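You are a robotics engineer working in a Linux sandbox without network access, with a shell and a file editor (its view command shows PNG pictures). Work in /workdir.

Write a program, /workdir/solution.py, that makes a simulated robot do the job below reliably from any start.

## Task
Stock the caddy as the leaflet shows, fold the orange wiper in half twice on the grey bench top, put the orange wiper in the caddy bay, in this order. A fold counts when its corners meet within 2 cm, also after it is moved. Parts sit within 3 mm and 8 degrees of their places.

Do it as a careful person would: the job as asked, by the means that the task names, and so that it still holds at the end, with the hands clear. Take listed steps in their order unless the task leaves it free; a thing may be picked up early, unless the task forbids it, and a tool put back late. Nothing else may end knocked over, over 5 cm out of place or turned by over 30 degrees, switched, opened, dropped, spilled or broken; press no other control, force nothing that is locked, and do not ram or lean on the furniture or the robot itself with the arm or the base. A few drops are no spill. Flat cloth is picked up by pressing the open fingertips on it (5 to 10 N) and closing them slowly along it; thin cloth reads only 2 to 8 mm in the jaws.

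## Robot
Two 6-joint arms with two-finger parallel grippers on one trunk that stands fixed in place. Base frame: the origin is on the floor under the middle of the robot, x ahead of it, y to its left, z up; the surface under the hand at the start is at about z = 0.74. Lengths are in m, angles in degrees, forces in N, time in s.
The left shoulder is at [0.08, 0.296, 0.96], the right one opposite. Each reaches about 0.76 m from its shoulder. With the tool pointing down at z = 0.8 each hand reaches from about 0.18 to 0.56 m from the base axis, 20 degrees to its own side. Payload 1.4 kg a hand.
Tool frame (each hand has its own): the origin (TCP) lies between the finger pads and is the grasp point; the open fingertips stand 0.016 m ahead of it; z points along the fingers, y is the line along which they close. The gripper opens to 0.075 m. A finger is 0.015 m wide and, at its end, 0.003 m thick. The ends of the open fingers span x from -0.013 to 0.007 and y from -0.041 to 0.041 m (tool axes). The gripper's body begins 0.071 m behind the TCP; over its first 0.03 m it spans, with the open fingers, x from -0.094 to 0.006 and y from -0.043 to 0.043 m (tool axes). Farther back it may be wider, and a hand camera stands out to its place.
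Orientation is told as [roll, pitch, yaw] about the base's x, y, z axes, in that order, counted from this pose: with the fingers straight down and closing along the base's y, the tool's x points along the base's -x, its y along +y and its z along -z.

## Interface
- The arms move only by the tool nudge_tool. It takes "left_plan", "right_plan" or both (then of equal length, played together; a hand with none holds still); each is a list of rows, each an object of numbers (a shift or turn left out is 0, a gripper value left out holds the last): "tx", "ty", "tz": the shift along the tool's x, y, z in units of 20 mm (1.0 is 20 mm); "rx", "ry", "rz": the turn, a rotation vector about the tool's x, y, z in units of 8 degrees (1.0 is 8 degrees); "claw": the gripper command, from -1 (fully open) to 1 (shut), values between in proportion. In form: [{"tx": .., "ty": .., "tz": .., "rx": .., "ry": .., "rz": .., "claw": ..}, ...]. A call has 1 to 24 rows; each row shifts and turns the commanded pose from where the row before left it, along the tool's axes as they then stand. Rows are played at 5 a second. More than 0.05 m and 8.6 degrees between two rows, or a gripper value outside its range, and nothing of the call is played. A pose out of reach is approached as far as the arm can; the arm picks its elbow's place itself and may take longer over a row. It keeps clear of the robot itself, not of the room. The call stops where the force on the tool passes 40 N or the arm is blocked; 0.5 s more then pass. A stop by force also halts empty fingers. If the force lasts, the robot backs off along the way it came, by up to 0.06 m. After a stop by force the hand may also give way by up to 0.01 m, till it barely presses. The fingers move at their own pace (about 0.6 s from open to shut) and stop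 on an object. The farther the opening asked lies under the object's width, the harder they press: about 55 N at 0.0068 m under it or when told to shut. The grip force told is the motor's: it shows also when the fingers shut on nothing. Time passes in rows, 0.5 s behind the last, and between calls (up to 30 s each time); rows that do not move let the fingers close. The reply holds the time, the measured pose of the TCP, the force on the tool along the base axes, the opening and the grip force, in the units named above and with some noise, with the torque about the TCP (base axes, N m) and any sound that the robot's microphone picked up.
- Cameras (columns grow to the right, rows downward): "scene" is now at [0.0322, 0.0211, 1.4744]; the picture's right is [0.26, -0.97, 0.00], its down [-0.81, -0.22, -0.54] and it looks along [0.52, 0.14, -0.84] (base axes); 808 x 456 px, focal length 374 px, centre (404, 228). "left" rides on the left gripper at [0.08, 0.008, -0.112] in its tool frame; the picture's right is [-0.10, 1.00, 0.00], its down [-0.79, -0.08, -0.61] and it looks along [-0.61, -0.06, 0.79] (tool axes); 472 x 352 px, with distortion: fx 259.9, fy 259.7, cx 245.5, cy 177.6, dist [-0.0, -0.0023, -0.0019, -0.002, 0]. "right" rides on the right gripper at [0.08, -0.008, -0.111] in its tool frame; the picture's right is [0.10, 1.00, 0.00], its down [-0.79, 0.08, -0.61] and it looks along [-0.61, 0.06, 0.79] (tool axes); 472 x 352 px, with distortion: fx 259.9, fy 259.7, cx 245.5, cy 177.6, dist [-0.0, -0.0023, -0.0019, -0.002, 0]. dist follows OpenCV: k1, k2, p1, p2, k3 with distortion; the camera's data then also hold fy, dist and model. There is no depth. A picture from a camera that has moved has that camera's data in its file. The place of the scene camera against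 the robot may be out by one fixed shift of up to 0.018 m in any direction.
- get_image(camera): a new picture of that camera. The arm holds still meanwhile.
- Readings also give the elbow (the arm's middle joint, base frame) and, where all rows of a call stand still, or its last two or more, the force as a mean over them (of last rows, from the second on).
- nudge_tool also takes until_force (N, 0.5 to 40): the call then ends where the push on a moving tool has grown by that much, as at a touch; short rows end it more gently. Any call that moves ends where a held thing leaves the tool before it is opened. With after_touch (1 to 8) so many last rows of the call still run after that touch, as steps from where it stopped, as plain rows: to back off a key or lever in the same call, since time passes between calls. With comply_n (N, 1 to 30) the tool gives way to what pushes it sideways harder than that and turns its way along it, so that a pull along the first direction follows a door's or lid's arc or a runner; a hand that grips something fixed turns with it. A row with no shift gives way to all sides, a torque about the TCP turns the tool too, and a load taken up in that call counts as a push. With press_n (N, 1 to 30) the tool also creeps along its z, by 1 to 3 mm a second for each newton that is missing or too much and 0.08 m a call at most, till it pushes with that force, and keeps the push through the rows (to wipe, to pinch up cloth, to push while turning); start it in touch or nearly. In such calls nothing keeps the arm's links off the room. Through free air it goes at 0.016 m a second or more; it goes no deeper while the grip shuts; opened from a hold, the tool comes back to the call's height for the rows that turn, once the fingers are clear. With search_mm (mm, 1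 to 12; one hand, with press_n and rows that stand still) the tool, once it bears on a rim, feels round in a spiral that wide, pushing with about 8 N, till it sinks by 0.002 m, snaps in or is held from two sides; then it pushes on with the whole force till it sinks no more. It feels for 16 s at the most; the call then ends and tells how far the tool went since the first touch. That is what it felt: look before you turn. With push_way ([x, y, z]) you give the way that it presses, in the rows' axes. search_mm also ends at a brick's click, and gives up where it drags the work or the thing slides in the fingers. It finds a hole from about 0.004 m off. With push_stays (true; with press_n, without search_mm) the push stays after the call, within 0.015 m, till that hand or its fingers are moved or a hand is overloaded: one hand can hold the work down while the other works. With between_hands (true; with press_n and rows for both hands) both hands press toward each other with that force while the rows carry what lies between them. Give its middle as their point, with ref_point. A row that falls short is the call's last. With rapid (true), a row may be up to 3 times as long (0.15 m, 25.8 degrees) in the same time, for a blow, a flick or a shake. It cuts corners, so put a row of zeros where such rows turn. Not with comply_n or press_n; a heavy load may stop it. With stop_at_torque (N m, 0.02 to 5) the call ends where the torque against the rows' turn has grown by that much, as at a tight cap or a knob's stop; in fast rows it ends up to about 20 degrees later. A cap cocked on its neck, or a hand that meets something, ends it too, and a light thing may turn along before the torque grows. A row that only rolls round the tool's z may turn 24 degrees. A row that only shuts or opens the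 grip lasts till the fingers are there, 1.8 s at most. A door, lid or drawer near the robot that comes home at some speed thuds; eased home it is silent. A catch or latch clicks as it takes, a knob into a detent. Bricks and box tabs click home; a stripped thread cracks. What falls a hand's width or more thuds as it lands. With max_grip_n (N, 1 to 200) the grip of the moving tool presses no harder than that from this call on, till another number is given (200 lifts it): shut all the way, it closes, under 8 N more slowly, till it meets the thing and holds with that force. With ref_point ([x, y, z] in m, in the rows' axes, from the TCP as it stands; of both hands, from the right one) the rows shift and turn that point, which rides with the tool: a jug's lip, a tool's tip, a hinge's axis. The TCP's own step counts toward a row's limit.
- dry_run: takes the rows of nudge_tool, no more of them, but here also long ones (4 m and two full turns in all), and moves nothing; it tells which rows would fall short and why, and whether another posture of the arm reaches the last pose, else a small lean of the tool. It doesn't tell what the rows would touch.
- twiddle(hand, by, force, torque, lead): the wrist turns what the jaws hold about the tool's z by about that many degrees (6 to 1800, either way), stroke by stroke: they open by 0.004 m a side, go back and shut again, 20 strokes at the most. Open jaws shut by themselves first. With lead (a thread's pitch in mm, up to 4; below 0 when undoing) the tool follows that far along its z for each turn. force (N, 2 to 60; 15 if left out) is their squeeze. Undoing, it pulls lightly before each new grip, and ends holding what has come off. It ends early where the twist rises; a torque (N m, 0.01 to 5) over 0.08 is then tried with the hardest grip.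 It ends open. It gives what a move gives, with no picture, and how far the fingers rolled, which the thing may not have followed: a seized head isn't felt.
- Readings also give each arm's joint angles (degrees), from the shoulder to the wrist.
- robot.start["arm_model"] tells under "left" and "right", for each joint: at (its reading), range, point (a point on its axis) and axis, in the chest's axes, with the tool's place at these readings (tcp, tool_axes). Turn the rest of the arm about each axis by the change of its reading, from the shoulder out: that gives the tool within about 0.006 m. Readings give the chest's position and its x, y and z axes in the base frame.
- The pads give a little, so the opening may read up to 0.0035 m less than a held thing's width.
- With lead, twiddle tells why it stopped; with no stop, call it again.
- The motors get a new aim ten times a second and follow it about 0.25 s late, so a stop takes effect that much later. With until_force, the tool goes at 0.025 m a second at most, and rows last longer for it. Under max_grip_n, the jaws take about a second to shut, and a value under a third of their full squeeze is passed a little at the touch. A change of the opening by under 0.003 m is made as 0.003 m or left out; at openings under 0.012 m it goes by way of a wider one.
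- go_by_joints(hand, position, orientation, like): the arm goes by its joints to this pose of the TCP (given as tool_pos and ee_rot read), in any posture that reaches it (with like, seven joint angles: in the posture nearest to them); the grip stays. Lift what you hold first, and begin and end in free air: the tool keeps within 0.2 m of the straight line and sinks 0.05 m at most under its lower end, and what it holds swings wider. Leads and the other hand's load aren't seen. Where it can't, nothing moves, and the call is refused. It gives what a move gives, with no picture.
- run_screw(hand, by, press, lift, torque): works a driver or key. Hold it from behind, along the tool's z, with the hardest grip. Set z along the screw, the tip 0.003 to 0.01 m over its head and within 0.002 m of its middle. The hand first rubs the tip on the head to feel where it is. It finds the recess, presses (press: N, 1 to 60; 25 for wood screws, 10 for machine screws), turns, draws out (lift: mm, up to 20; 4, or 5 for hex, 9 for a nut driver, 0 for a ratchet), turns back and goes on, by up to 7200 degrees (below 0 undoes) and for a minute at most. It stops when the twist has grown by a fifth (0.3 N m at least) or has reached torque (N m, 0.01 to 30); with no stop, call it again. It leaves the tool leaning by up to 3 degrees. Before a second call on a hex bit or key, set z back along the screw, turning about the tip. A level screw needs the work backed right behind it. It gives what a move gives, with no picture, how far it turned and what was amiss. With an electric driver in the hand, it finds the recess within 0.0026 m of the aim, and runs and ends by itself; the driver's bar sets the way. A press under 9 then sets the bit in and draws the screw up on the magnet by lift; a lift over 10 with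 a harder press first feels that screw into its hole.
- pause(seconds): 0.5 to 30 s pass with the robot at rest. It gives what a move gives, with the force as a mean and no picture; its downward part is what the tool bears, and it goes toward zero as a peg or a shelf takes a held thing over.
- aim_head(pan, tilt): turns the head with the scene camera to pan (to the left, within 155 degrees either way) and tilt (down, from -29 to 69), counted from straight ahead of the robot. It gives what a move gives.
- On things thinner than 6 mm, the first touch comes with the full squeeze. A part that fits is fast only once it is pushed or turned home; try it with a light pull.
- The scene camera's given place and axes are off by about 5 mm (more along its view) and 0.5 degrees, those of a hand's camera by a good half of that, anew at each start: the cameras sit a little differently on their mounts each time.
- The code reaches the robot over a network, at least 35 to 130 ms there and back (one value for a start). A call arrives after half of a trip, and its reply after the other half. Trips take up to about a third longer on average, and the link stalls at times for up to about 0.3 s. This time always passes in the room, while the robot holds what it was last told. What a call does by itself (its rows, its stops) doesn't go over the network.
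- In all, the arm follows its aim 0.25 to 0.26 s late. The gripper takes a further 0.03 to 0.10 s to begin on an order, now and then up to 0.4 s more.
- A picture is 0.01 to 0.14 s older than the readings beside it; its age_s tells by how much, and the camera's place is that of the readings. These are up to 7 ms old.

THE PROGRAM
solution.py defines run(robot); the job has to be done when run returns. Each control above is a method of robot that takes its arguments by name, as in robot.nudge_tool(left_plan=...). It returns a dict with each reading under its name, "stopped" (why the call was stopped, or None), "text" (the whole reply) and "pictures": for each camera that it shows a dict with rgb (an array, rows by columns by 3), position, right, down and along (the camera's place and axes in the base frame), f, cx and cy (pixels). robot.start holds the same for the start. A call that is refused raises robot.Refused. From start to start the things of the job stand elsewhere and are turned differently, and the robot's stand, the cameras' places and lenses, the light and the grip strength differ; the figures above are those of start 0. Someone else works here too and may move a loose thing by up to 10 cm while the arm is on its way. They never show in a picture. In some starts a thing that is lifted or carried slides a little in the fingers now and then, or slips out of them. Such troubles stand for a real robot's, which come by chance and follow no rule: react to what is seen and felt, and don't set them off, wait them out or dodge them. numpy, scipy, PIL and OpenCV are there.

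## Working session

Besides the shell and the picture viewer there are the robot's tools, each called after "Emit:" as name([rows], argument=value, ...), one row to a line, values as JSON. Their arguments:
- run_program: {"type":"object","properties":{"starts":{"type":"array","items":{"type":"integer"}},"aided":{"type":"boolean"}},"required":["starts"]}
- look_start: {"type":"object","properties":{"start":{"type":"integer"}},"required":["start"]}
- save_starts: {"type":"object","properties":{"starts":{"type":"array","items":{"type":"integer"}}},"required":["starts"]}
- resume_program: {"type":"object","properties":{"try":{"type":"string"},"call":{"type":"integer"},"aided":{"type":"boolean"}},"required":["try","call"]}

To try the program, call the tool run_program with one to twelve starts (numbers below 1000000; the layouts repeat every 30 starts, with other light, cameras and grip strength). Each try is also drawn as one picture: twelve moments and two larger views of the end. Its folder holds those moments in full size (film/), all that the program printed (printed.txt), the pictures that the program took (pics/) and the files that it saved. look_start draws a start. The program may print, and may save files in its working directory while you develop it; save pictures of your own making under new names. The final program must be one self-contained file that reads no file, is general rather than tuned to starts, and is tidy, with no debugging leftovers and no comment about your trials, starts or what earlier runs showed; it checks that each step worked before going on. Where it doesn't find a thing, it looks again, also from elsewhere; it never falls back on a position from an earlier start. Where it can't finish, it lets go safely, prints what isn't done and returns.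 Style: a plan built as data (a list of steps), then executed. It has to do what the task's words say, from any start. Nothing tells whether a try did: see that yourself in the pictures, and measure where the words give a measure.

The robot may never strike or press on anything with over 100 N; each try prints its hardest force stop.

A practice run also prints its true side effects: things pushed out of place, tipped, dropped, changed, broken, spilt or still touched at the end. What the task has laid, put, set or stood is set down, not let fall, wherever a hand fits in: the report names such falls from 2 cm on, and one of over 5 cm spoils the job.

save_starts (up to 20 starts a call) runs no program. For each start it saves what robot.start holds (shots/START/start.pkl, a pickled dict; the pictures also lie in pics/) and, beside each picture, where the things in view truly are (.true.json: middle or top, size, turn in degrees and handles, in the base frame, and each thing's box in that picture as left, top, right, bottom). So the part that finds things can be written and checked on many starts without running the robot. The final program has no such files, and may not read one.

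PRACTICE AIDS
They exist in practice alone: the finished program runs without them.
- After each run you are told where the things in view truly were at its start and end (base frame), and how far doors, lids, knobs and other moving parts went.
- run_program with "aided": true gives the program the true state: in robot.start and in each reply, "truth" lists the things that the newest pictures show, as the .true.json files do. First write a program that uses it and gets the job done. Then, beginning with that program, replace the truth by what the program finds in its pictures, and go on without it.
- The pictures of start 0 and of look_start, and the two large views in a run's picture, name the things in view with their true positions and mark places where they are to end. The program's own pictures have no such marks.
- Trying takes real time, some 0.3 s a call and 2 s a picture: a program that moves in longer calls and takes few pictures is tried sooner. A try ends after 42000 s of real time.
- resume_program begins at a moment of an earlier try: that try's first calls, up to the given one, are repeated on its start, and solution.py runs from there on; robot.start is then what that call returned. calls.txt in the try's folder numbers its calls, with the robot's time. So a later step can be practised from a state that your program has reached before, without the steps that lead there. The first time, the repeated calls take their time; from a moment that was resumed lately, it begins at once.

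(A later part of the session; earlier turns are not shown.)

```bash
cd /workdir/dev; f=$(ls -d ../runs/170_* | head -1)/solution.py; awk '/^def side_edge/,/^# -+ the job/' $f | grep -v "^$"; grep -n "^FLIPPING\|^END_GAP\|^GATHERS\|^INTO_BAY\|^TRAILING" -A2 $f | cut -c1-220; python3 st2.py 170 fold2 | cut -c1-230
```

```text
def side_edge(outline, hand):
    """The folded cloth's edge on a hand's side, from its near corner to its far one."""
    edge = Hem.near(outline, 90 * SIDE[hand])
    return Hem({"left": edge.corners[other(hand)], "right": edge.corners[hand]}, mirrored=hand == "left")
def sight_corner(rig, hand, edge, depth=0.045):
    """The edge moved to where a hand's camera shows its near corner."""
    across, along = corner_offsets(Outline(rig.look(hand), edge.corners["left"], edge.middle[2]), edge, "left", depth)
    shift = (across or 0) * edge.inward + (along or 0) * edge.along
    return replace(edge, corners={each: point + shift for each, point in edge.corners.items()})
def rolled(axes, roll, turn=0, lean=0):
    """Axes of a hand that has rolled about the edge that it holds, its back toward the left, and then turned and leaned."""
    rolling = Rotation.from_rotvec(roll * level(heading_of(axes[:, 1]) + 90), degrees=True)
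    return (Rotation.from_euler("zy", [turn, -lean], degrees=True) * rolling).as_matrix() @ axes
def slip_off(rig, hand, opening):
    """Open a hand with its lower finger at rest, and draw it back, out from under the edge that it held."""
    rig.look(hand); ST('down')  #dbg
    _, across, ahead = rig.arms[hand].pose[:3, :3].T
    rig.shift({hand: opening / 2 * across * np.sign(across[2])}, jaws={hand: opening}, rest=2)
    rig.shift({hand: -0.06 * ahead}, step=0.012)
def stays_behind(view, edge):
    """Whether a ply still lies on the bench beside the fingers that have gathered an edge."""
    depth = (tip_of(view.tool) - edge.middle) @ edge.inward
    places = edge.corners["left"] + Chart((0.01, depth - 0.024), (0.025, depth - 0.015), 0.002).points(0)[..., :2] @ [edge.along, edge.inward]
    dbg_behind(view, places)  #dbg
    return view.sample(view.project(places), wiper_cover(view)).mean() > 0.4
def take_edge(rig, room, hand, edge, inset, plies):
    """Gather all plies of an edge at an inset from its near corner; tells the hand's axes and the inset as it came about."""
    pinch = gather(edge.corners["left"] + inset * edge.along, edge.inward, edge.along, plies)
    holds = choose_holds(room, {hand: [pinch]}, rig.arms[other(hand)].balls)
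    hover_over(rig, room, holds, 0.04)
    seen = sight_corner(rig, hand, edge)
    ST('taking')  #dbg
    hold = close_on(rig, {hand: holds[hand].moved(pose_of(seen.middle - edge.middle))})[hand]
    tip = hold.pinch.at(0)
    if stays_behind(rig.look(hand), seen):
        back = {hand: tip - 0.01 * seen.inward + np.outer([0.025, 0.012], UP)}
        lead_wiper(rig, room, back, {hand: rolled(hold.axes, 30 * SIDE[hand])}, stiffness=hinged(seen.along))
        slip_off(rig, hand, 0.035)
        raise Trouble("the fingers did not catch all plies")
    return hold.axes, (tip - seen.corners["left"]) @ seen.along
def fold_second(rig, room, outline):
    """Take the doubled cloth's right end and bring it over onto the left one."""
    goal = side_edge(outline, "left")
    park(rig, room, ["left"])
    axes, inset = take_edge(rig, room, "right", side_edge(outline, "right"), END_GAP, 2)
    for stations, angles in FLIPPING:
        track = goal.corners["left"] + (inset + CREEP) * goal.along + np.array(stations) @ [goal.inward, UP]
        lead_wiper(rig, room, {"right": track}, {"right": rolled(axes, *angles)}, stiffness=hinged(goal.along), step=0.02, rest=2)
        if stations is not FLIPPING[-1][0]:
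            goal = sight_corner(rig, "right", goal, 0.03)
    rig.settle({"right": at_tip(track[-1], rig.arms["right"].pose[:3, :3])}, within=0.003, tries=1)
    dbg('aims', goal.corners["left"], track[-1], tips(rig))  #dbg
    slip_off(rig, "right", 0.016)
    pat_corners(rig, room, look_over(rig, room), ["left"], 4)
def stow_wiper(rig, room, outline):
    """Hang the folded cloth from its open edge, close to its four corners, and lay it out in the bay from right to left."""
    edge = side_edge(Outline(outline.view, z=room.floor(outline.middle) + 0.002), "left")
    axes, inset = take_edge(rig, room, "left", edge, STOW_GAP, 4)
    ST('closed')  #dbg
    corner = at_height(carry(room.caddy, BAY_MIDDLE + [-HALF_SIDE / 2, HALF_SIDE / 2, 0]), BAY_Z)
    place = Hem.running(corner, heading_of(room.caddy[:3, 0]), HALF_SIDE, mirrored=True)
    axes = rolled(axes, 0, heading_of(place.along) - heading_of(edge.along))
    for stations, angles in INTO_BAY:
        track = place.corners["left"] + inset * place.along + np.array(stations) @ [place.inward, UP, place.along]
        if stations is INTO_BAY[0][0]:
            carry_wiper(rig, room, {"left": track[0]}, {"left": rolled(axes, *angles)}, stiffness=hinged(place.along))
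        else:
            lead_wiper(rig, room, {"left": track}, {"left": rolled(axes, *angles)}, stiffness=hinged(place.along), step=0.02)
        rig.look('left'); ST('stage')  #dbg
    slip_off(rig, "left", 0.035)
    room.lowest = {}
    pat_corners(rig, room, look_over(rig, room), ["left"], 4)
# ---------------------------------------------------------------- the job
2429:GATHERS = {1: (0.032, 0.0014, 4.5), 2: (0.036, 0.0038, 4.5), 4: (0.06, 0.0065, 5.0)}
2430-# Stations of a held edge: how far it is inward of its place, and how high.
2431-DRAWING = [(0.292, 0.303), (0.231, 0.256), (0.165, 0.216), (0.099, 0.161), (0.05, 0.099), (0.017, 0.047), (0, 0.008)]
2432:TRAILING = [(0.215, 0.165), (0.19, 0.128), (0.15, 0.112), (0.11, 0.095), (0.07, 0.068), (0.03, 0.035), (0, 0.012)]
2433-# Stretches of the ways over the second fold and into the bay, each with the hand's roll, turn and lean at its end.
2434:FLIPPING = [([(0.26, 0.05), (0.23, 0.088), (0.173, 0.11), (0.121, 0.1)], (35, 30, 15)),
2435-            ([(0.073, 0.067)], (50, 25, 10)),
2436-            ([(0.046, 0.04), (0.029, 0.026), (0.021, 0.014)], (60, 0, 0))]
2437:INTO_BAY = [([(0.15, 0.19, 0.1)], (20, 0, 0)),
2438-            ([(0.15, 0.145, 0.1), (0.14, 0.122, 0.09), (0.12, 0.1, 0.072), (0.098, 0.078, 0.052), (0.076, 0.056, 0.034)], (30, 5, 0)),
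2439-            ([(0.056, 0.036, 0.016), (0.04, 0.018, 0)], (30, 0, 0))]
2440:END_GAP, CREEP, STOW_GAP = 0.03, -0.003, 0.018
2441-CORNER_OPENING, INSETS = 0.036, {"left": 0.003, "right": 0.005}
2442-MATCHED, APART = (0.009, 0.011, 0.014, 0.017), 0.019
0 taking L (7,2,4) R (11,23,-3) | o0.0025 | v61 0.0 [ 1.  1. 44. 40.] | down (-17,-15,0) (5,-22,40) (-9,-22,26) =46 | fold2 (-18,-15,0) (0,-13,26) (-19,-20,14) =32 | patted (-18,-15,0) (-5,-7,12) (-21,-20,5) =29 | fold2 (-18,-15,0
1 taking L (8,5,3) R (4,2,1) | o0.0023 | v48 0.0 [11. 13. 40. 30.] | down (1,-1,1) (8,-7,22) (7,-14,21) =26 | fold2 (0,-2,1) (1,6,2) (5,-4,13) =15 | patted (1,-2,2) (2,8,3) (4,-4,6) =13 | fold2 (1,-2,2) (2,8,3) (4,-4,6) =13
10 taking L (3,-10,-1) R (-1,9,4) | o0.0027 | v41 0.0 [ 5.  5. 52. 24.] | down (2,-10,0) (-5,-8,34) (7,-36,26) =45 | fold2 (3,-6,2) (-14,-7,4) (-11,-12,19) =25 | patted (3,-6,2) (-15,-8,5) (-8,-4,5) =18 | fold2 (3,-6,2) (-15,-8,4)
10 taking L (1,-2,1) R (0,9,8) | o0.0025 | v118 0.0 [ 5.  6. 49. 26.] | down (-5,-3,1) (13,-8,31) (7,-28,22) =36 | fold2 (-5,-4,0) (-4,8,2) (4,-9,10) =20 | patted (-5,-3,1) (-6,9,-1) (8,-2,6) =19 | fold2 (-5,-3,1) (-6,9,-1) (8,-2,
15 taking L (-8,-5,0) R (2,1,5) | o0.0026 | v127 0.0 [ 1.  1. 47. 39.] | down (-7,-3,0) (5,-22,45) (-5,-22,33) =50 | fold2 (-8,-3,0) (-21,1,5) (-16,-20,13) =29 | patted (-9,-3,0) (-21,2,4) (-16,-20,12) =28 | fold2 (-9,-3,0) (-21,2
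2 taking L (-1,-2,15) R (-5,8,10) | o0.0034 | v54 0.0 [ 2. 17. 38. 23.] | down (-1,-5,14) (14,-16,44) (12,-33,23) =49 | fold2 (-4,-1,5) (-10,7,9) (8,-13,31) =35 | patted (-4,0,4) (-11,7,8) (8,-13,30) =35 | fold2 (-4,0,4) (-11,7,8)
2 taking L (1,-3,2) R (-5,13,11) | o0.0083 | v138 0.0 [ 1.  3. 53. 17.] | down L (3,-2,2) R (15,238,27) | fold2 L (4,0,2) R (10,240,10) | patted L (4,0,2) R (11,241,3) | fold2 L (4,0,2) R (11,241,3)
22 taking L (-24,14,5) R (9,22,8) | o0.003 | v114 0.0 [ 1.  6. 48. 37.] | down (-18,18,0) (-9,8,7) (-13,-5,23) =33 | fold2 (-18,20,0) (-11,2,4) (-14,17,23) =32 | patted (-17,21,0) (-11,-3,5) (-18,23,4) =29 | fold2 (-17,21,0) (-11,
25 taking L (8,-5,10) R (2,10,4) | o0.0027 | v50 0.0 [ 7. 17. 44. 36.] | down (4,-10,11) (15,-21,19) (21,-32,27) =47 | fold2 (4,-9,12) (16,4,16) (16,-21,18) =32 | patted (3,-6,10) (19,11,6) (16,-16,14) =28 | fold2 (3,-6,10) (19,11
25 taking L (10,-7,12) R (1,10,4) | o0.0024 | v112 0.0 [ 8. 20. 46. 40.] | down (9,-7,11) (1,-20,27) (8,-20,30) =37 | fold2 (8,1,11) (-5,-7,10) (-4,-11,14) =18 | patted (8,3,9) (-6,-6,9) (-6,-12,13) =21 | fold2 (8,3,9) (-6,-6,9) (
3 taking L (-5,1,8) R (-9,5,-2) | o0.0024 | v48 0.0 [ 1.  9. 36. 32.] | down (-4,1,7) (4,-8,13) (2,-30,23) =38 | fold2 (-4,1,6) (-2,-7,13) (3,-20,17) =26 | patted (-4,1,6) (-2,-7,12) (3,-15,11) =19 | fold2 (-4,1,6) (-2,-7,12) (3,-
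8 taking L (-2,-2,-13) R (68,6,12) | o0.0017 | v82 0.0 [17.  4. 32. 34.] | down (-1,-2,-13) (57,-42,-11) (-6,-11,11) =74 | fold2 (-2,-2,-13) (58,-43,-10) (-3,-8,2) =73 | patted (3,-4,-14) (63,-45,-10) (1,-7,-9) =78 | fold2 (3,-4,-
9 taking L (1,-2,2) R (-1,7,1) | o0.0024 | v37 0.0 [ 2.  4. 30. 20.] | down (1,-2,2) (0,-12,15) (8,-23,21) =32 | fold2 (1,-2,2) (-6,-11,9) (-5,-20,10) =23 | patted (1,-2,2) (-7,-11,8) (-5,-18,9) =21 | fold2 (1,-2,2) (-7,-11,8) (-5
9 taking L (0,2,5) R (4,7,6) | o0.0027 | v113 0.0 [ 1.  6. 49. 46.] | down (4,5,7) (8,-5,26) (0,-11,21) =28 | fold2 (3,5,5) (1,-2,6) (-1,-11,12) =18 | patted (3,5,3) (1,-1,5) (-2,-11,10) =18 | fold2 (3,5,3) (1,-1,5) (-2,-11,10) =1
```

```bash
cd /workdir/dev; cat > hist2.py <<'E'
import glob,re,os
last=None
for R in sorted(glob.glob('../runs/*_start*')):
    n=R.split('/')[-1][:3]; f=R+'/solution.py'
    if int(n)<70 or not os.path.exists(f): continue
    s=open(f).read(); d={}
    for m in re.finditer(r'^def (\w*(?:stow|fold_second|fold_first|fold_waist|fold_twice|fold_again)\w*)\(.*\n\s+"""(.*)',s,re.M): d[m[1]]=m[2][:135].rstrip('"')
    ch={k:v for k,v in d.items() if not last or last.get(k)!=v}
    if ch: print(n,ch)
    last=d
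E
python3 hist2.py
```

```text
070 {'fold_first': 'Lift the flat cloth by the middles of its side edges and lay it out doubled, its crease toward the caddy.'}
078 {'fold_second': 'Lift the doubled cloth by its near end, draw its lower half onto the bench and lay the held end on the free one.', 'stow': 'Lift the folded cloth by its open end and lay it in the bay, crease first.'}
092 {'fold_second': 'Lift the doubled cloth by its middle and lay it out with the new crease nearest.'}
094 {'fold_first': 'Lift the cloth by its far corners, draw its lower half onto the bench and lay the held corners on the free ones.'}
095 {'fold_first': 'Lift the flat cloth by the middles of its side edges and lay it out doubled, its crease toward the caddy.', 'fold_second': 'Lift the doubled cloth by its middle and lay it out with the new crease nearest.'}
105 {'fold_first': 'Lift the flat cloth by the middles of its side edges and lay it out doubled, the crease nearest.', 'fold_second': "Bring the doubled cloth's left end over onto its right one, low and with its edge curled up.", 'stow_wiper': 'Lift the folded cloth by its open end and lay it out in the bay, from the left to the right.'}
106 {'fold_first': 'Take the near hem, draw the cloth back until its far half lies smooth and in reach, and bring the hem over.'}
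112 {'fold_first': 'Take the near hem, draw the cloth back until its far hem is in reach, and bring the near one over.'}
126 {'fold_first': 'Fold sideways, so that an end of the doubled cloth faces the robot.'}
128 {'fold_first': 'Lift the cloth by its middle line until the halves hang, and lay them down with an end toward the robot.', 'fold_second': 'Hang the doubled cloth from its near corners, lay its lower half out, and bring the held corners back onto the lower ones.', 'stow_wiper': 'Hang the folded cloth from its near corners and lay it out in the bay, toward the robot.'}
130 {'fold_second': 'Lift the doubled cloth by its waist until the halves hang, and lay them down with the corners toward the robot.'}
134 {'fold_second': 'Hang the doubled cloth from its near edge, lay its lower half out, and bring the held edge back onto the lower one.', 'stow_wiper': 'Hang the folded cloth from its near edge and lay it out in the bay, toward the robot.'}
135 {'fold_first': 'Lift the cloth by its middle line until the halves hang, and lay them down with their corners toward the robot.', 'fold_second': "Take the corners at the doubled cloth's right end and bring them over onto those at its left end."}
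138 {'fold_first': 'Lift the cloth by its middle line until the halves hang, and lay them down with their crease beside the caddy.', 'fold_second': 'Lift the doubled cloth by its waist until the halves hang, and lay them down with the new crease toward the robot.'}
140 {'fold_first': 'Lift the cloth by its middle line until the halves hang, and lay them down with their corners toward the robot.', 'fold_second': "Take the doubled cloth's right end and bring it over onto the left one.", 'stow_wiper': 'Hang the folded cloth from its second crease and lay it out in the bay, from left to right.'}
148 {'stow_wiper': 'Hang the folded cloth from its open edge, close to its four corners, and lay it out in the bay from right to left.'}
190 {'stow_wiper': 'Hang the folded cloth from its open edge and lay it out in the bay from right to left.'}
```

```bash
cd /workdir/dev; for r in 099 100 101 104 120 130 131 132 138 139 143 145; do for R in ../runs/${r}_*; do echo "== $R $(ls $R/v*.pkl 2>/dev/null | wc -l) views"; grep -a "ST \|TROUBLE\|closed \[" $R/log.txt | tail -9 | sed 's/^\[[0-9]*s //' | cut -c1-110 | tr '\n' '|' | cut -c1-620; echo; done; done | head -70
```

```text
== ../runs/099_start25 7 views
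c10 t337.0] closed [0.0032]|c10 t337.0] wiper closed [[0.441, -0.375, 0.743], [0.462, -0.364, 0.741], [0.459, -0.087, 0.758], [0.453, -0.0|

== ../runs/100_start25 6 views
c11 t338.5] closed [0.0019]|c11 t338.5] wiper closed [[0.441, -0.375, 0.743], [0.456, -0.372, 0.741], [0.46, -0.1, 0.746], [0.448, -0.104,|c12 t340.1] closed [0.0019]|

== ../runs/101_start25 6 views
c9 t337.1] closed [0.0019]|c9 t337.1] wiper closed [[0.441, -0.375, 0.743], [0.456, -0.372, 0.741], [0.462, -0.111, 0.753], [0.45, -0.113|c10 t338.7] closed [0.0019]|

== ../runs/104_start25 8 views
c8 t364.6] wiper closed [[0.435, -0.337, 0.744], [0.439, -0.357, 0.742], [0.446, -0.35, 0.768], [0.438, -0.345|c9 t366.2] lags [array([-7.3, -1.5]), array([-4.6, -2.8])] closed [0.0062]|

== ../runs/120_start0 86 views
c259 t480.0] wiper closed [[0.543, 0.012, 0.741], [0.545, -0.246, 0.745], [0.283, -0.291, 0.74], [0.283, -0.01|c260 t481.8] closed [0.0018, 0.0013]|c281 t524.4] wiper closed [[0.554, 0.031, 0.741], [0.551, -0.241, 0.75], [0.285, -0.266, 0.755], [0.294, 0.01,|c282 t526.2] closed [0.0018, 0.0018]|c302 t567.6] wiper closed [[0.57, 0.016, 0.741], [0.556, -0.259, 0.751], [0.283, -0.271, 0.754], [0.302, 0.0, |c303 t569.4] closed [0.002, 0.0018]|c325 t611.6] wiper closed [[0.571, 0.013, 0.741], [0.55, -0.26, 0.751], [0.277, -0.246, 0.741], [0.283, 0.001,|c326 t613.4] closed [0.0, 0.0022]|c326 t613.4] TROUBLE spread the 

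== ../runs/120_start1 83 views
c247 t501.2] closed [0.002, 0.0023]|c267 t539.7] wiper closed [[0.592, -0.294, 0.741], [0.555, -0.037, 0.741], [0.287, -0.033, 0.74], [0.315, -0.3|c268 t541.7] closed [0.0017, 0.0]|c268 t541.7] TROUBLE spread the fingers did not catch the wiper|c283 t566.9] wiper closed [[0.579, -0.315, 0.742], [0.554, -0.036, 0.741], [0.283, -0.04, 0.755], [0.32, -0.31|c284 t568.9] closed [0.0017, 0.0017]|c304 t611.3] wiper closed [[0.535, -0.332, 0.742], [0.576, -0.045, 0.744], [0.298, -0.015, 0.74], [0.285, -0.3|c305 t613.2] closed [0.0, 0.0]|c305 t613.2] TROUBLE fold1 the fingers did not catch the wiper|

== ../runs/120_start10 87 views
c263 t492.4] wiper closed [[0.39, -0.212, 0.745], [0.399, -0.354, 0.761], [0.438, -0.539, 0.75], [0.502, -0.31|c264 t494.0] closed [0.0025]|c284 t527.7] wiper closed [[0.348, -0.126, 0.767], [0.471, -0.345, 0.741], [0.324, -0.485, 0.741], [0.515, -0.|c285 t529.3] closed [0.0025]|c307 t571.3] wiper closed [[0.619, -0.119, 0.742], [0.338, -0.149, 0.746], [0.396, -0.398, 0.762], [0.614, -0.|c308 t572.9] closed [0.0025]|c325 t604.1] wiper closed [[0.446, -0.201, 0.753], [0.424, -0.293, 0.741], [0.445, -0.558, 0.777], [0.445, -0.|c326 t605.7] closed [0.0035]|c329 t612.3] TROUBLE spread the hands cannot take the wiper 

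== ../runs/120_start15 86 views
c268 t541.8] closed [0.002]|c288 t584.0] wiper closed [[0.357, -0.352, 0.758], [0.396, -0.1, 0.762], [0.558, -0.091, 0.778], [0.526, -0.34|c289 t585.7] closed [0.0024]|c306 t621.3] wiper closed [[0.398, -0.554, 0.774], [0.397, -0.327, 0.752], [0.375, -0.193, 0.771], [0.41, -0.3|c307 t623.1] closed [0.0037]|c320 t646.8] wiper closed [[0.398, -0.554, 0.773], [0.396, -0.326, 0.752], [0.339, -0.199, 0.781], [0.41, -0.3|c321 t648.6] closed [0.004]|c342 t685.0] wiper closed [[0.332, -0.438, 0.757], [0.368, -0.219, 0.741], [0.277, -0.09, 0.822], [0.417, -0.2|c343 t686.9] closed [0.0022]|

== ../runs/120_start2 88 views
c230 t431.9] closed [0.0023]|c252 t482.6] wiper closed [[0.31, -0.394, 0.752], [0.573, -0.397, 0.751], [0.548, -0.121, 0.746], [0.332, -0.1|c253 t484.3] closed [0.0016, 0.0016]|c275 t527.9] wiper closed [[0.283, -0.342, 0.754], [0.56, -0.336, 0.741], [0.557, -0.049, 0.741], [0.287, -0.0|c276 t529.6] closed [0.0016, 0.0016]|c297 t561.3] wiper closed [[0.509, -0.36, 0.751], [0.511, -0.361, 0.741], [0.473, -0.08, 0.741], [0.468, -0.08|c298 t562.9] closed [0.0023]|c314 t589.9] wiper closed [[0.505, -0.334, 0.757], [0.508, -0.334, 0.754], [0.509, -0.33, 0.752], [0.508, -0.3|c315 t591.5] closed [0.0038]|

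== ../runs/120_start22 103 views
c315 t606.5] closed [0.0023]|c333 t644.5] wiper closed [[0.505, -0.45, 0.741], [0.376, -0.486, 0.746], [0.444, -0.375, 0.759], [0.341, -0.4|c334 t646.2] closed [0.0011]|c352 t686.2] wiper closed [[0.361, -0.277, 0.75], [0.39, -0.349, 0.741], [0.462, -0.536, 0.744], [0.42, -0.397|c353 t687.9] closed [0.0023]|c369 t719.8] wiper closed [[0.396, -0.56, 0.765], [0.376, -0.288, 0.75], [0.43, -0.198, 0.755], [0.453, -0.298|c370 t721.5] closed [0.0027]|c390 t755.6] wiper closed [[0.29, -0.5, 0.742], [0.451, -0.312, 0.747], [0.296, -0.125, 0.779], [0.465, -0.305|c391 t757.3] closed [0.003]|

== ../runs/120_start25 88 views
c248 t457.4] closed [0.0038]|c259 t475.2] wiper closed [[0.299, -0.508, 0.742], [0.423, -0.325, 0.768], [0.293, -0.105, 0.783], [0.433, -0.|c260 t476.9] closed [0.0022]|c283 t519.8] wiper closed [[0.387, -0.414, 0.741], [0.618, -0.356, 0.753], [0.543, -0.138, 0.754], [0.332, -0.|c284 t521.6] closed [0.0019, 0.0024]|c307 t563.5] wiper closed [[0.315, -0.189, 0.74], [0.376, -0.43, 0.745], [0.605, -0.321, 0.742], [0.534, -0.14|c308 t565.2] closed [0.0022, 0.003]|c329 t605.1] wiper closed [[0.511, -0.105, 0.742], [0.326, -0.141, 0.749], [0.363, -0.409, 0.741], [0.544, -0.|c330 t606.9] closed [0.0019, 0.0027]|

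== ../runs/120_start3 84 views
c248 t470.0] closed [0.002]|c265 t504.8] wiper closed [[0.455, -0.51, 0.748], [0.43, -0.271, 0.741], [0.295, -0.143, 0.752], [0.482, -0.27|c266 t506.5] closed [0.0]|c278 t529.2] wiper closed [[0.455, -0.511, 0.748], [0.43, -0.272, 0.741], [0.327, -0.158, 0.741], [0.482, -0.2|c279 t530.9] closed [0.0024]|c301 t568.3] wiper closed [[0.321, -0.423, 0.744], [0.453, -0.217, 0.741], [0.318, -0.053, 0.783], [0.469, -0.|c302 t570.0] closed [0.0016]|c323 t610.1] wiper closed [[0.459, -0.315, 0.744], [0.417, -0.111, 0.751], [0.619, -0.013, 0.752], [0.599, -0.|c324 t611.9] closed [0.002, 0.0016]|

== ../runs/120_start4 49 views
c103 t189.8] wiper closed [[0.591, -0.344, 0.741], [0.324, -0.362, 0.74], [0.297, -0.077, 0.741], [0.577, -0.0|c104 t191.6] closed [0.0018, 0.0]|c104 t191.6] TROUBLE fold1 the fingers did not catch the wiper|c119 t216.2] wiper closed [[0.591, -0.344, 0.741], [0.32, -0.357, 0.75], [0.286, -0.08, 0.755], [0.566, -0.055|c120 t218.1] closed [0.0018, 0.0011]|c142 t251.8] wiper closed [[0.519, -0.355, 0.746], [0.512, -0.346, 0.747], [0.494, -0.079, 0.756], [0.493, -0.|c143 t253.5] closed [0.0024]|c160 t281.4] wiper closed [[0.514, -0.337, 0.747], [0.517, -0.331, 0.753], [0.517, -0.328, 0.754], [0.521, -0.|c161 t283.1] 

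== ../runs/120_start5 83 views
c248 t475.7] closed [0.0018]|c264 t506.3] wiper closed [[0.409, -0.476, 0.772], [0.412, -0.259, 0.741], [0.353, -0.104, 0.761], [0.393, -0.|c265 t508.0] closed [0.0028]|c282 t540.4] wiper closed [[0.296, -0.427, 0.751], [0.439, -0.239, 0.742], [0.309, -0.041, 0.777], [0.461, -0.|c283 t542.1] closed [0.0]|c296 t562.7] wiper closed [[0.3, -0.429, 0.749], [0.446, -0.238, 0.765], [0.313, -0.046, 0.776], [0.455, -0.21|c297 t564.4] closed [0.001]|c320 t612.9] wiper closed [[0.312, -0.326, 0.74], [0.572, -0.3, 0.763], [0.547, -0.024, 0.752], [0.301, -0.055|c321 t614.7] closed [0.0018, 0.0018]|

== ../runs/120_start6 85 views
c225 t457.1] closed [0.0022]|c246 t501.5] wiper closed [[0.379, -0.333, 0.747], [0.607, -0.302, 0.741], [0.612, -0.033, 0.741], [0.347, -0.|c247 t503.5] closed [0.0016, 0.0016]|c269 t537.7] wiper closed [[0.512, -0.308, 0.752], [0.515, -0.326, 0.741], [0.505, -0.05, 0.741], [0.472, -0.0|c270 t539.5] closed [0.0025]|c287 t567.5] wiper closed [[0.514, -0.3, 0.742], [0.513, -0.317, 0.741], [0.508, -0.295, 0.754], [0.486, -0.30|c288 t569.2] closed [0.0034]|c305 t608.0] wiper closed [[0.52, 0.109, 0.748], [0.482, 0.143, 0.745], [0.485, 0.129, 0.762], [0.49, 0.087, 0|c306 t609.8] closed [0.0016]|

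== ../runs/120_start7 81 views
c261 t498.6] wiper closed [[0.474, -0.223, 0.746], [0.302, -0.038, 0.759], [0.464, -0.247, 0.759], [0.278, -0.|c262 t500.3] closed [0.0073]|c275 t520.4] wiper closed [[0.472, -0.24, 0.75], [0.301, -0.037, 0.758], [0.456, -0.259, 0.741], [0.278, -0.41|c276 t522.3] closed [0.0017]|c298 t564.3] wiper closed [[0.266, -0.052, 0.741], [0.551, -0.042, 0.746], [0.556, -0.321, 0.743], [0.265, -0.|c299 t566.1] closed [0.0021, 0.0027]|c320 t604.9] wiper closed [[0.292, -0.035, 0.741], [0.559, -0.051, 0.74], [0.557, -0.257, 0.74], [0.289, -0.25|c321 t606.8] closed [0.0, 0.0019]|c321 t606.8] TROUBLE spread the fingers did not

== ../runs/130_start4 11 views
c11 t166.0] wiper closed [[0.591, -0.344, 0.741], [0.329, -0.363, 0.749], [0.304, -0.07, 0.741], [0.565, -0.05|c12 t167.8] closed [0.0022, 0.0015]|c30 t203.6] wiper closed [[0.584, -0.188, 0.741], [0.569, -0.207, 0.751], [0.287, -0.214, 0.741], [0.294, -0.2|c31 t205.4] closed [0.0, 0.0029]|c31 t205.4] TROUBLE fold2 the fingers did not catch the wiper|

== ../runs/131_start4 8 views
c11 t205.3] wiper closed [[0.584, -0.184, 0.741], [0.565, -0.204, 0.751], [0.301, -0.211, 0.741], [0.296, -0.2|c12 t207.7] closed [0.0018, 0.0024]|

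== ../runs/132_start4 20 views
c9 t204.3] wiper closed [[0.583, -0.183, 0.741], [0.567, -0.202, 0.751], [0.295, -0.205, 0.742], [0.296, -0.20|c12 t206.2] closed [0.0018, 0.0029]|c31 t245.1] wiper closed [[0.377, -0.15, 0.741], [0.432, -0.178, 0.741], [0.391, -0.18, 0.745], [0.41, -0.154,|c34 t247.0] closed [0.0026, 0.0029]|

== ../runs/138_start22 9 views
c13 t293.0] wiper closed [[0.559, -0.079, 0.741], [0.539, -0.371, 0.746], [0.288, -0.36, 0.742], [0.32, -0.07,|c13 t293.0] closed [0.0023, 0.0023]|c23 t315.2] TROUBLE fold2 the hands cannot take the wiper where it lies|

== ../runs/139_start22 16 views
c10 t288.6] wiper closed [[0.559, -0.082, 0.741], [0.542, -0.372, 0.746], [0.292, -0.366, 0.743], [0.317, -0.0|c10 t288.6] closed [0.0023, 0.0023]|c30 t327.3] wiper closed [[0.301, -0.223, 0.741], [0.582, -0.194, 0.743], [0.585, -0.202, 0.751], [0.306, -0.2|c30 t327.3] closed [0.0019, 0.0027]|

== ../runs/143_start0 124 views
c408 t693.8] closed [0.0035]|c421 t715.5] wiper closed [[0.623, -0.28, 0.741], [0.569, -0.03, 0.756], [0.621, -0.302, 0.749], [0.417, -0.28|c421 t715.5] closed [0.0035]|c440 t757.4] wiper closed [[0.404, -0.234, 0.741], [0.332, -0.165, 0.766], [0.451, -0.336, 0.75], [0.375, -0.4|c440 t757.4] closed [0.0022]|c458 t794.1] wiper closed [[0.427, -0.309, 0.747], [0.409, -0.47, 0.755], [0.377, -0.279, 0.751], [0.341, -0.1|c458 t794.1] closed [0.003]|c480 t832.3] wiper closed [[0.474, -0.232, 0.762], [0.299, -0.376, 0.747], [0.463, -0.19, 0.745], [0.284, -0.0|c480 t832.3] closed [0.002]|

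== ../runs/143_start1 127 views
c372 t666.1] closed [0.0041]|c385 t686.4] wiper closed [[0.271, -0.21, 0.741], [0.288, -0.215, 0.741], [0.291, -0.188, 0.746], [0.29, -0.19|c385 t686.4] closed [0.0035]|c404 t727.4] wiper closed [[0.367, -0.468, 0.741], [0.432, -0.28, 0.741], [0.433, -0.225, 0.767], [0.381, -0.3|c404 t727.4] closed [0.0026]|c420 t764.0] wiper closed [[0.374, -0.142, 0.775], [0.446, -0.338, 0.741], [0.409, -0.509, 0.76], [0.398, -0.2|c420 t764.0] closed [0.0029]|c443 t803.0] wiper closed [[0.295, -0.064, 0.775], [0.412, -0.295, 0.75], [0.295, -0.447, 0.765], [0.399, -0.2|c443 t803.0] closed [0.0023]|

== ../runs/143_start10 131 views
```

```bash
cd /workdir/dev; python3 full.py 5 0.64 104_start25:0,3,5,6,7 132_start4:5,6,8,9,11 139_start22:10,11,12,13,15 130_start4:6,7,8,9,10
```

```text
(no output)
```

View /workdir/view/v.png

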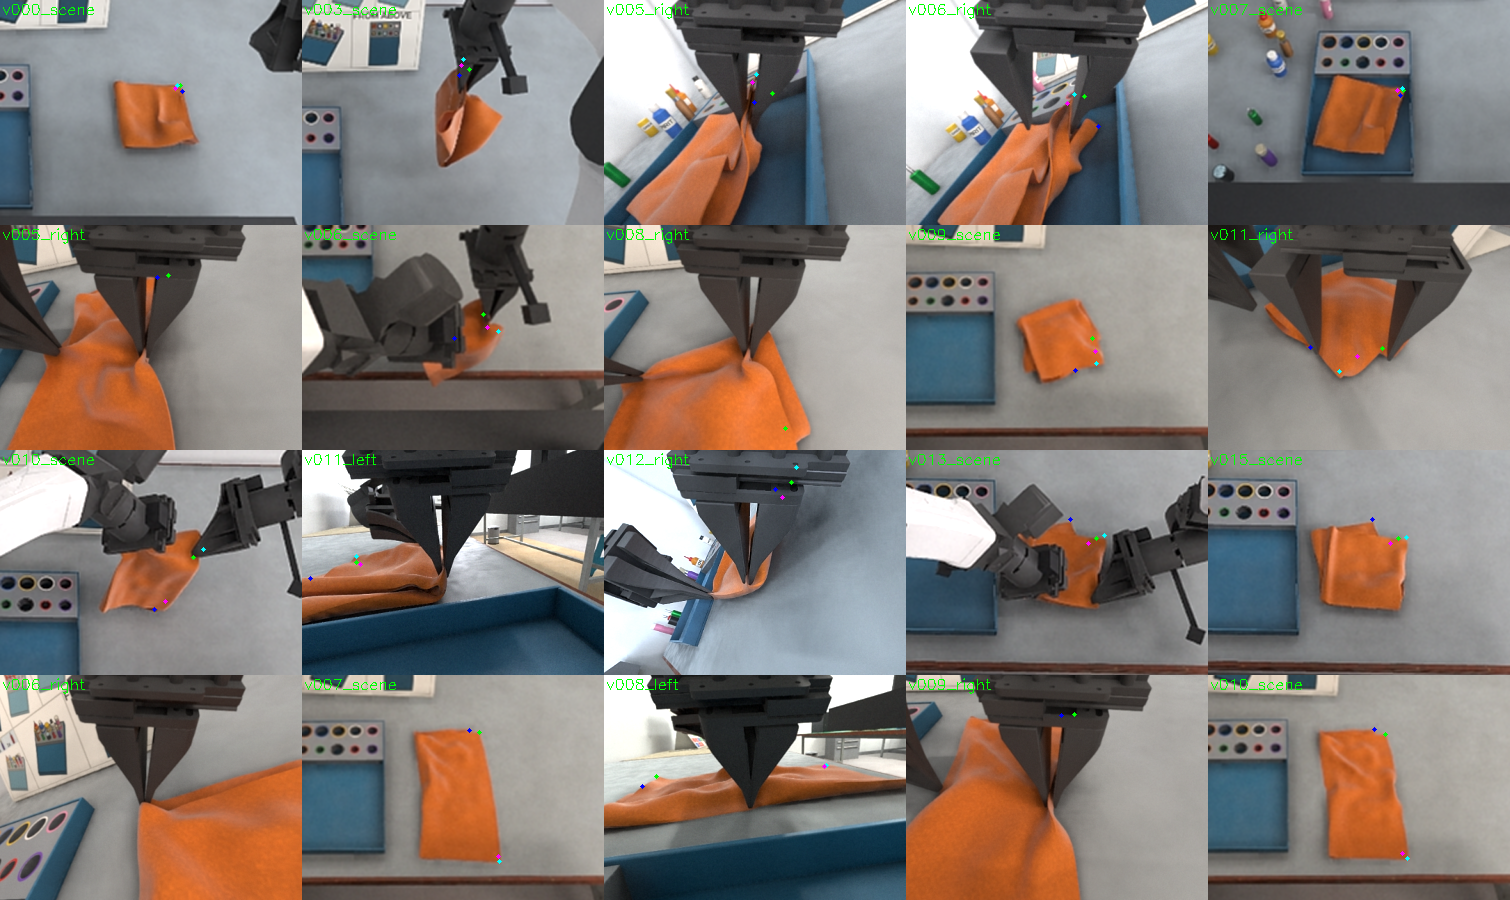

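```bash
cd /workdir/dev; cat > hist3.py <<'E'
import glob,re,os
seen={}
for R in sorted(glob.glob('../runs/*_start*')):
    n=R.split('/')[-1][:3]; f=R+'/solution.py'
    if int(n)<68 or not os.path.exists(f): continue
    s=open(f).read(); k=s.find('folding the wiper'); 
    if k<0: continue
    for m in re.finditer(r'^def (\w+)\(.*\n\s+"""(.*)',s[k:],re.M):
        if re.search('slid|drag|iron|stroke|pat|smooth|wip(e|ing) |even|square|press|shake|tug|nudg',m[1]+' '+m[2].lower()) and not m[1].startswith(('lies','smooth_hem')):
            seen.setdefault((m[1],m[2][:150].rstrip('"')),[]).append(n)
for (a,b),v in seen.items(): print(v[0],v[-1],a,b)
E
python3 hist3.py; for r in 149 150 151 152 153 154 155 157 163 164 165 166 174 175 176 177 180 182; do f=$(ls -d ../runs/${r}_*|head -1)/solution.py; echo "$r: $(awk '/^def run\(robot\)/{c++} c>=2' $f | tr '\n' ' ' | tr -s ' ' | cut -c130-420)"; done | head -20
```

```text
105 105 far_hem The hem that faces away from the robot, if the half behind it lies smooth.
106 111 fold_first Take the near hem, draw the cloth back until its far half lies smooth and in reach, and bring the hem over.
143 197 move_corners Pinch up corners of the top ply, shift them, and smooth the pleats out again.
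169 193 pat_corners Press down the folded cloth's near corners, which curl up where they were held.
149: 
150: 
151: 
152: 
153: 
154: 
155: 
157: ,5,0.3,0)],[1,2,3,0]) rig,caddy=dev_setup(robot,False); _D.ids=ids; _D.tag='x'; rig.look('scene'); room=dev_room(caddy,rig.arms) o=look_over(rig,room); edge=side_edge(o,'left'); hand='left' for depth,rise,weight,MOST_ROLL,back in variants: GATHERS[4]=(depth,rise,weight) pinch = gather(edge.
163: 027),(0.127,0.098,0.022),(0.103,0.078,0.016)],(45,0,30)),([(0.075,0.058,0.01)],(55,5,25)),([(0.048,0.036,0.005),(0.024,0.02,0)],(55,0,0))],opening=0.02),[(0.018,0.025,0.025)],[1,2,3,0]) rig,caddy=dev_setup(robot,False); rig.look('scene'); room=dev_room(caddy,rig.arms); _D.ids=ids; _D.tag='s
164: 0.12,0.1,0.072),(0.098,0.078,0.052)],(25,5,0)),([(0.076,0.056,0.034)],(30,5,0)),([(0.056,0.036,0.016),(0.04,0.018,0)],(30,0,0))],opening=0.035),[(0.018,0.025,0.025)],[1,2,3,0]) rig,caddy=dev_setup(robot,False); rig.look('scene'); room=dev_room(caddy,rig.arms); _D.ids=ids; _D.tag='start' sto
165: ); _D.ids=ids; _D.tag='start' if first: dbg('DONE',execute([replace(s,tries=1) for s in make_plan()[-first:]],rig,room)) o=room.wiper or look_over(rig,room) for k in pats: pat(rig,room,o,*k) _run=run def run(robot): try: _run(Rec(robot)) except Exception: import traceback; dbg(traceback.for
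166: .135,0.122,0.065),(0.115,0.1,0.053),(0.093,0.08,0.04)],(-40,-10,15)),([(0.071,0.058,0.026)],(-50,-10,10)),([(0.052,0.038,0.012),(0.036,0.022,0)],(-55,0,0))],opening=0.03),[],[1,2,3,0]) rig,caddy=dev_setup(robot,False); rig.look('scene'); room=dev_room(caddy,rig.arms); _D.ids=ids; _D.tag='st
174: _room(caddy,rig.arms); _D.ids=[1, 0, 3, 2]; _D.tag='start' astride(rig,room,look_over(rig,room),**k); room.released=tips(rig)['left']; _D.tag='stow'; o=look_over(rig,room) dbg('ST misfit',round(o.misfit(HALF_SIDE,HALF_SIDE),3),np.round(1e3*(carry(np.linalg.inv(room.caddy),o.frame)-BAY_MIDDL
175: start' stow2(rig,room,look_over(rig,room),**dict(hand='left')) _run=run def run(robot): try: _run(Rec(robot)) except Exception: import traceback; dbg(traceback.format_exc()[-900:]) 
176: start' stow2(rig,room,look_over(rig,room),**dict(hand='right',roll=60,opening=0.016)) _run=run def run(robot): try: _run(Rec(robot)) except Exception: import traceback; dbg(traceback.format_exc()[-900:]) 
177: start' stow3(rig,room,look_over(rig,room),**dict(way=((0.025,0.03),(0.01,0.03),(0.0,0.02),(-0.005,0.012)))) _run=run def run(robot): try: _run(Rec(robot)) except Exception: import traceback; dbg(traceback.format_exc()[-900:]) 
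180: start' stow3(rig,room,look_over(rig,room),**dict(way=((0.03,0.025),(0.02,0.025),(0.012,0.02),(0.008,0.012)),left=0.018)) _run=run def run(robot): try: _run(Rec(robot)) except Exception: import traceback; dbg(traceback.format_exc()[-900:]) 
182: start' stow4(rig,room,look_over(rig,room),**dict()) _run=run def run(robot): try: _run(Rec(robot)) except Exception: import traceback; dbg(traceback.format_exc()[-900:]) 
```

```bash
cd /workdir/dev; f=$(ls -d ../runs/170_* | head -1)/solution.py; awk '/^def pat_corners/,/^def [a-oq-z]/' $f | head -16; f=$(ls -d ../runs/193_* | head -1)/solution.py; awk '/^def pat_corners/,/^def [a-oq-z]/' $f | head -22; grep -l "def .*\(stroke\|drag\|iron\|brush\|comb\|slide\|wipe_\)" *.py | tr '\n' ' '; grep -h "^def .*\(stroke\|drag\|iron\|brush\|comb\|wipe_\|pat\)" c*.py e*.py | sort | uniq -c; sed -n 150,308p src/10_arm.py
```

```text
def pat_corners(rig, room, outline, hands, plies):
    """Press down the folded cloth's near corners, which curl up where they were held."""
    hem, corners = near_corners(room, outline, hands, plies)
    ways = {hand: SIDE[hand] * hem.along for hand in hands}
    pinches = {hand: [Pinch(corner + 0.018 * hem.inward + 0.025 * ways[hand] + 0.002 * UP, ways[hand], 0.025, facing=hem.inward)]
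               for hand, corner in corners.items()}
    for holds in in_turns(rig, room, pinches):
        weights = dict.fromkeys(holds, 4.0)
        hover_over(rig, room, holds, 0.04)
        touch_down(rig, {hand: hold.pose() for hand, hold in holds.items()}, weights)
        lift_off(rig, weights, 0.04)
    rig.look('left'); ST('patted')  #dbg


def match_corners(rig, room, outline):
def pat_corners(rig, room, outline, hands, plies):
    """Press down the folded cloth's near corners, which curl up where they were held."""
    hem, corners = near_corners(room, outline, hands, plies)
    ways = {hand: SIDE[hand] * hem.along for hand in hands}
    pinches = {hand: [Pinch(corner + 0.018 * hem.inward + 0.025 * ways[hand] + 0.002 * UP, ways[hand], 0.025, facing=hem.inward)]
               for hand, corner in corners.items()}
    for holds in in_turns(rig, room, pinches):
        weights = dict.fromkeys(holds, 4.0)
        hover_over(rig, room, holds, 0.04)
        touch_down(rig, {hand: hold.pose() for hand, hold in holds.items()}, weights)
        lift_off(rig, weights, 0.04)
    rig.look('left'); ST('patted')  #dbg


def match_corners(rig, room, outline):
c10.py c24.py c38.py c4.py d1.py e14.py e20.py e20lib.py e5.py e8.py lib.py old_62.py old_64e.py old_64f.py old_64g.py old_handling.py old_wiper3.py       2 def fold2(rig,room,outline,gapc=0.03,depth=0.036,way=None,opening=0.016,stroke=None):
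      1 def fold_middle(rig,room,pins,motion,drag):
      1 def lift_and_lay(rig,room,ends,span,mid_y,x_far,length=0.29,drag=0.09):
      2 def pat(rig,room,o,a,b,opening=0.0,weight=4.0,stroke=0.0):
      1 def pats(rig,room,o,places,weight=4.0,opening=0.0,drag=0.0):
      1 def pleat(place,way,stroke=0.02,opening=0.036,cost=0.0): return Pinch(place,way,opening,np.zeros(3),0,stroke,cost)
      2 def relay(rig,room,outline,bay=False,gapc=0.018,depth=0.06,end=0.02,low=0.014,roll=30,opening=0.03,**stroke):
      1 def stow4(rig,room,outline,gapc=0.06,depth=0.06,way=None,opening=0.035,extra=0,back=None,pat=True):
      1 def sweep(rig, room, hand, pin, strokes):
            give = 0 if force is None else give_under(self.hand, aim, force)
            yield aim, lag, pose_at(self.hand, aim + lag + give)

    def error_at(self, read):
        return reading_error(self.hand, read, self.errors, self.slack)

    def as_read(self, real):
        read = real
        for _ in range(3):
            read = np.linalg.solve(self.error_at(read), real)
        return read

    def leeway(self, points, axes):
        """The length and the least joint angle that the arm has to spare at real tool points and axes."""
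        root = pose_of(arm_root(self.hand))
        back = root @ np.linalg.inv(root @ small_motion(self.errors[6:]))
        angles, spare = solve_arm(self.hand, carry(back, points), back[:3, :3] @ axes)
        lowest, highest = JOINT_RANGE[:, 0] + np.maximum(self.errors[:6], 0), JOINT_RANGE[:, 1] + np.minimum(self.errors[:6], 0)
        return spare, np.minimum(angles - lowest, highest - angles).min(-1)

    def reaches(self, points, axes, spare=0.012, angle=4.0):
        length_left, angle_left = self.leeway(points, axes)
        return (length_left > spare) & (angle_left > angle)

    @property
    def pose(self):
        return self.error_at(self.read) @ self.read

    @property
    def point(self):
        return self.pose[:3, 3]

    @property
    def balls(self):
        return balls_at(self.hand, self.pose, self.opening)


def claw_for(opening):
    return float(np.clip(1 - 2 * opening / FULL_OPENING, -1, 1))


def row_between(start, end):
    six = six_of(between(start, end))
    values = np.r_[six[:3] / 0.02, np.degrees(six[3:]) / 8]
    return dict(zip(("tx", "ty", "tz", "rx", "ry", "rz"), values.tolist()))


def spread(starts, goals, step, turn):
    """Equally many evenly spaced poses for several hands, from their starts to their goals."""
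    gaps = np.array([gap(start, goal) for start, goal in zip(starts, goals)])
    count = max(1, int(np.ceil((gaps / [step, turn]).max() - 1e-6)))
    return [[blend(start, goal, (k + 1) / count) for k in range(count)] for start, goal in zip(starts, goals)]


class Rig:
    """The robot, moved and read in corrected poses."""

    def __init__(self, robot):
        self.robot = robot
        self.arms = {hand: Arm(hand) for hand in SIDE}
        self.scene_error = np.eye(4)
        self.take(robot.start)
        for arm in self.arms.values():
            arm.rebase(arm.lag)

    def take(self, reply, ways=None):
        self.time = reply["time"]
        for hand, arm in self.arms.items():
            arm.take(reply, (ways or {}).get(hand, ()))
        return reply

    def play(self, ways, openings=None, forces=None, rest=0, touching=False, **options):
        """Take hands through equally many poses as read; tells why it stopped, if it did.

        openings and forces hold, for some of the hands, one value for each pose. The next move
        makes up for what a hand has fallen short by, unless it presses or may be touching something.
        """
        openings, forces = openings or {}, forces or {}
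        steps = {hand: list(self.arms[hand].steps(way, forces.get(hand, [None] * len(way)))) for hand, way in ways.items()}
        plans, lasts = {hand: [] for hand in ways}, [self.arms[hand].command for hand in ways]
        for index, commands in enumerate(zip(*([command for _, _, command in each] for each in steps.values()))):
            for hand, last, poses in zip(ways, lasts, spread(lasts, commands, 0.049, 8.5)):
                jaws = {"claw": claw_for(openings[hand][index])} if hand in openings else {}
                plans[hand] += [{**row_between(*pair), **jaws} for pair in zip([last] + poses, poses)]
            lasts = commands
        before = {hand: self.arms[hand].angles for hand in ways}
        total = len(next(iter(plans.values()))) + rest
        for part in np.array_split(np.arange(total), -(-total // 24)):
            rows = {f"{hand}_plan": [(plan + [{}] * rest)[k] for k in part] for hand, plan in plans.items()}
            reply = self.robot.nudge_tool(**rows, **options)
            stopped = reply["stopped"] or ("out of reach" if "out of reach" in reply["text"] else None)
            if stopped:
                break
        self.take(reply, {hand: [aim for aim, _, _ in each] for hand, each in steps.items() if not stopped})
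        for hand, each in steps.items():
            arm = self.arms[hand]
            arm.aim, arm.lag, arm.command = each[-1]
            dbg_move(self, hand, reply, options)  #dbg
            if stopped:
                arm.rebase(np.zeros(6))
            elif hand not in forces and not touching:
                moved = (np.abs(arm.angles - before[hand]) > 0.1) & (np.abs(arm.lag) >= FRICTION)
                lag = np.clip(joints_at(hand, arm.command) - arm.angles, -1.6 * FRICTION, 1.6 * FRICTION)
                arm.rebase(lag + 0.25 * moved * (np.sign(arm.lag) * FRICTION - lag))
        return stopped

    def glide(self, ways, step=0.038, jaws=None, **options):
        """Take hands through equally many poses as read, in steps of a length; jaws tells their openings."""
        fine = {hand: [pose_at(hand, self.arms[hand].aim)] for hand in ways}
        for goals in zip(*ways.values()):
            for hand, poses in zip(ways, spread([each[-1] for each in fine.values()], goals, step, min(7.0, 400 * step))):
                fine[hand] += poses
        openings = {hand: [opening] * len(fine[hand]) for hand, opening in (jaws or {}).items()}
        return self.play({hand: poses[1:] for hand, poses in fine.items()}, openings, **options)

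    def move(self, ways, **options):
        return self.glide({hand: [self.arms[hand].as_read(pose) for pose in way] for hand, way in ways.items()},
                          **options)

    def shift(self, shifts, **options):
        return self.move({hand: [shifted(self.arms[hand].pose, by)] for hand, by in shifts.items()}, **options)

    def settle(self, poses, within=0.001, tries=3, **options):
        """Move hands to poses, and again where they have come to rest beside them."""
        for _ in range(tries):
            off = {hand: [pose] for hand, pose in poses.items()
                   if (np.array(gap(self.arms[hand].pose, pose)) > (within, 0.7)).any()}
            if off:
                halves = {hand: [blend(self.arms[hand].pose, way[0], 0.6)] + way for hand, way in off.items()}
                self.move(halves, **options)

    def press(self, ways, forces, openings=None, **options):
        """Take hands through poses in touch with something, one row each, while they press with forces."""
        return self.play({hand: [self.arms[hand].as_read(pose) for pose in way] for hand, way in ways.items()},
                         openings, forces, **options)

    def swing(self, goals, **options):
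        """Take hands to poses by turning their joints evenly, never sinking below both ends."""
        ways = {}
        for hand, goal in goals.items():
            arm = self.arms[hand]
            last = arm.as_read(goal)
            way = [pose_at(hand, arm.aim + share * (joints_at(hand, last) - arm.aim)) for share in (0.25, 0.5, 0.75)]
            floor = min(lowest_of(arm.read), lowest_of(last))
            ways[hand] = [shifted(pose, UP * max(0, floor - lowest_of(pose))) for pose in way] + [last]
        return self.glide(ways, **options)

    def look(self, camera):
        view = View(self.robot.get_image(camera=camera)["pictures"][camera])
        if camera == "scene":
            view.pose = view.given @ self.scene_error
        else:
            arm = self.arms[camera]
            view.read, view.slack, view.tool, view.opening = arm.read, arm.slack, arm.pose, arm.opening
            view.pose = arm.error_at(arm.read) @ view.given @ arm.camera_error
        view.arms_in_view = [arm.balls for hand, arm in self.arms.items() if hand != camera]
        dbg_view(self, camera, view)  #dbg
        return view
```

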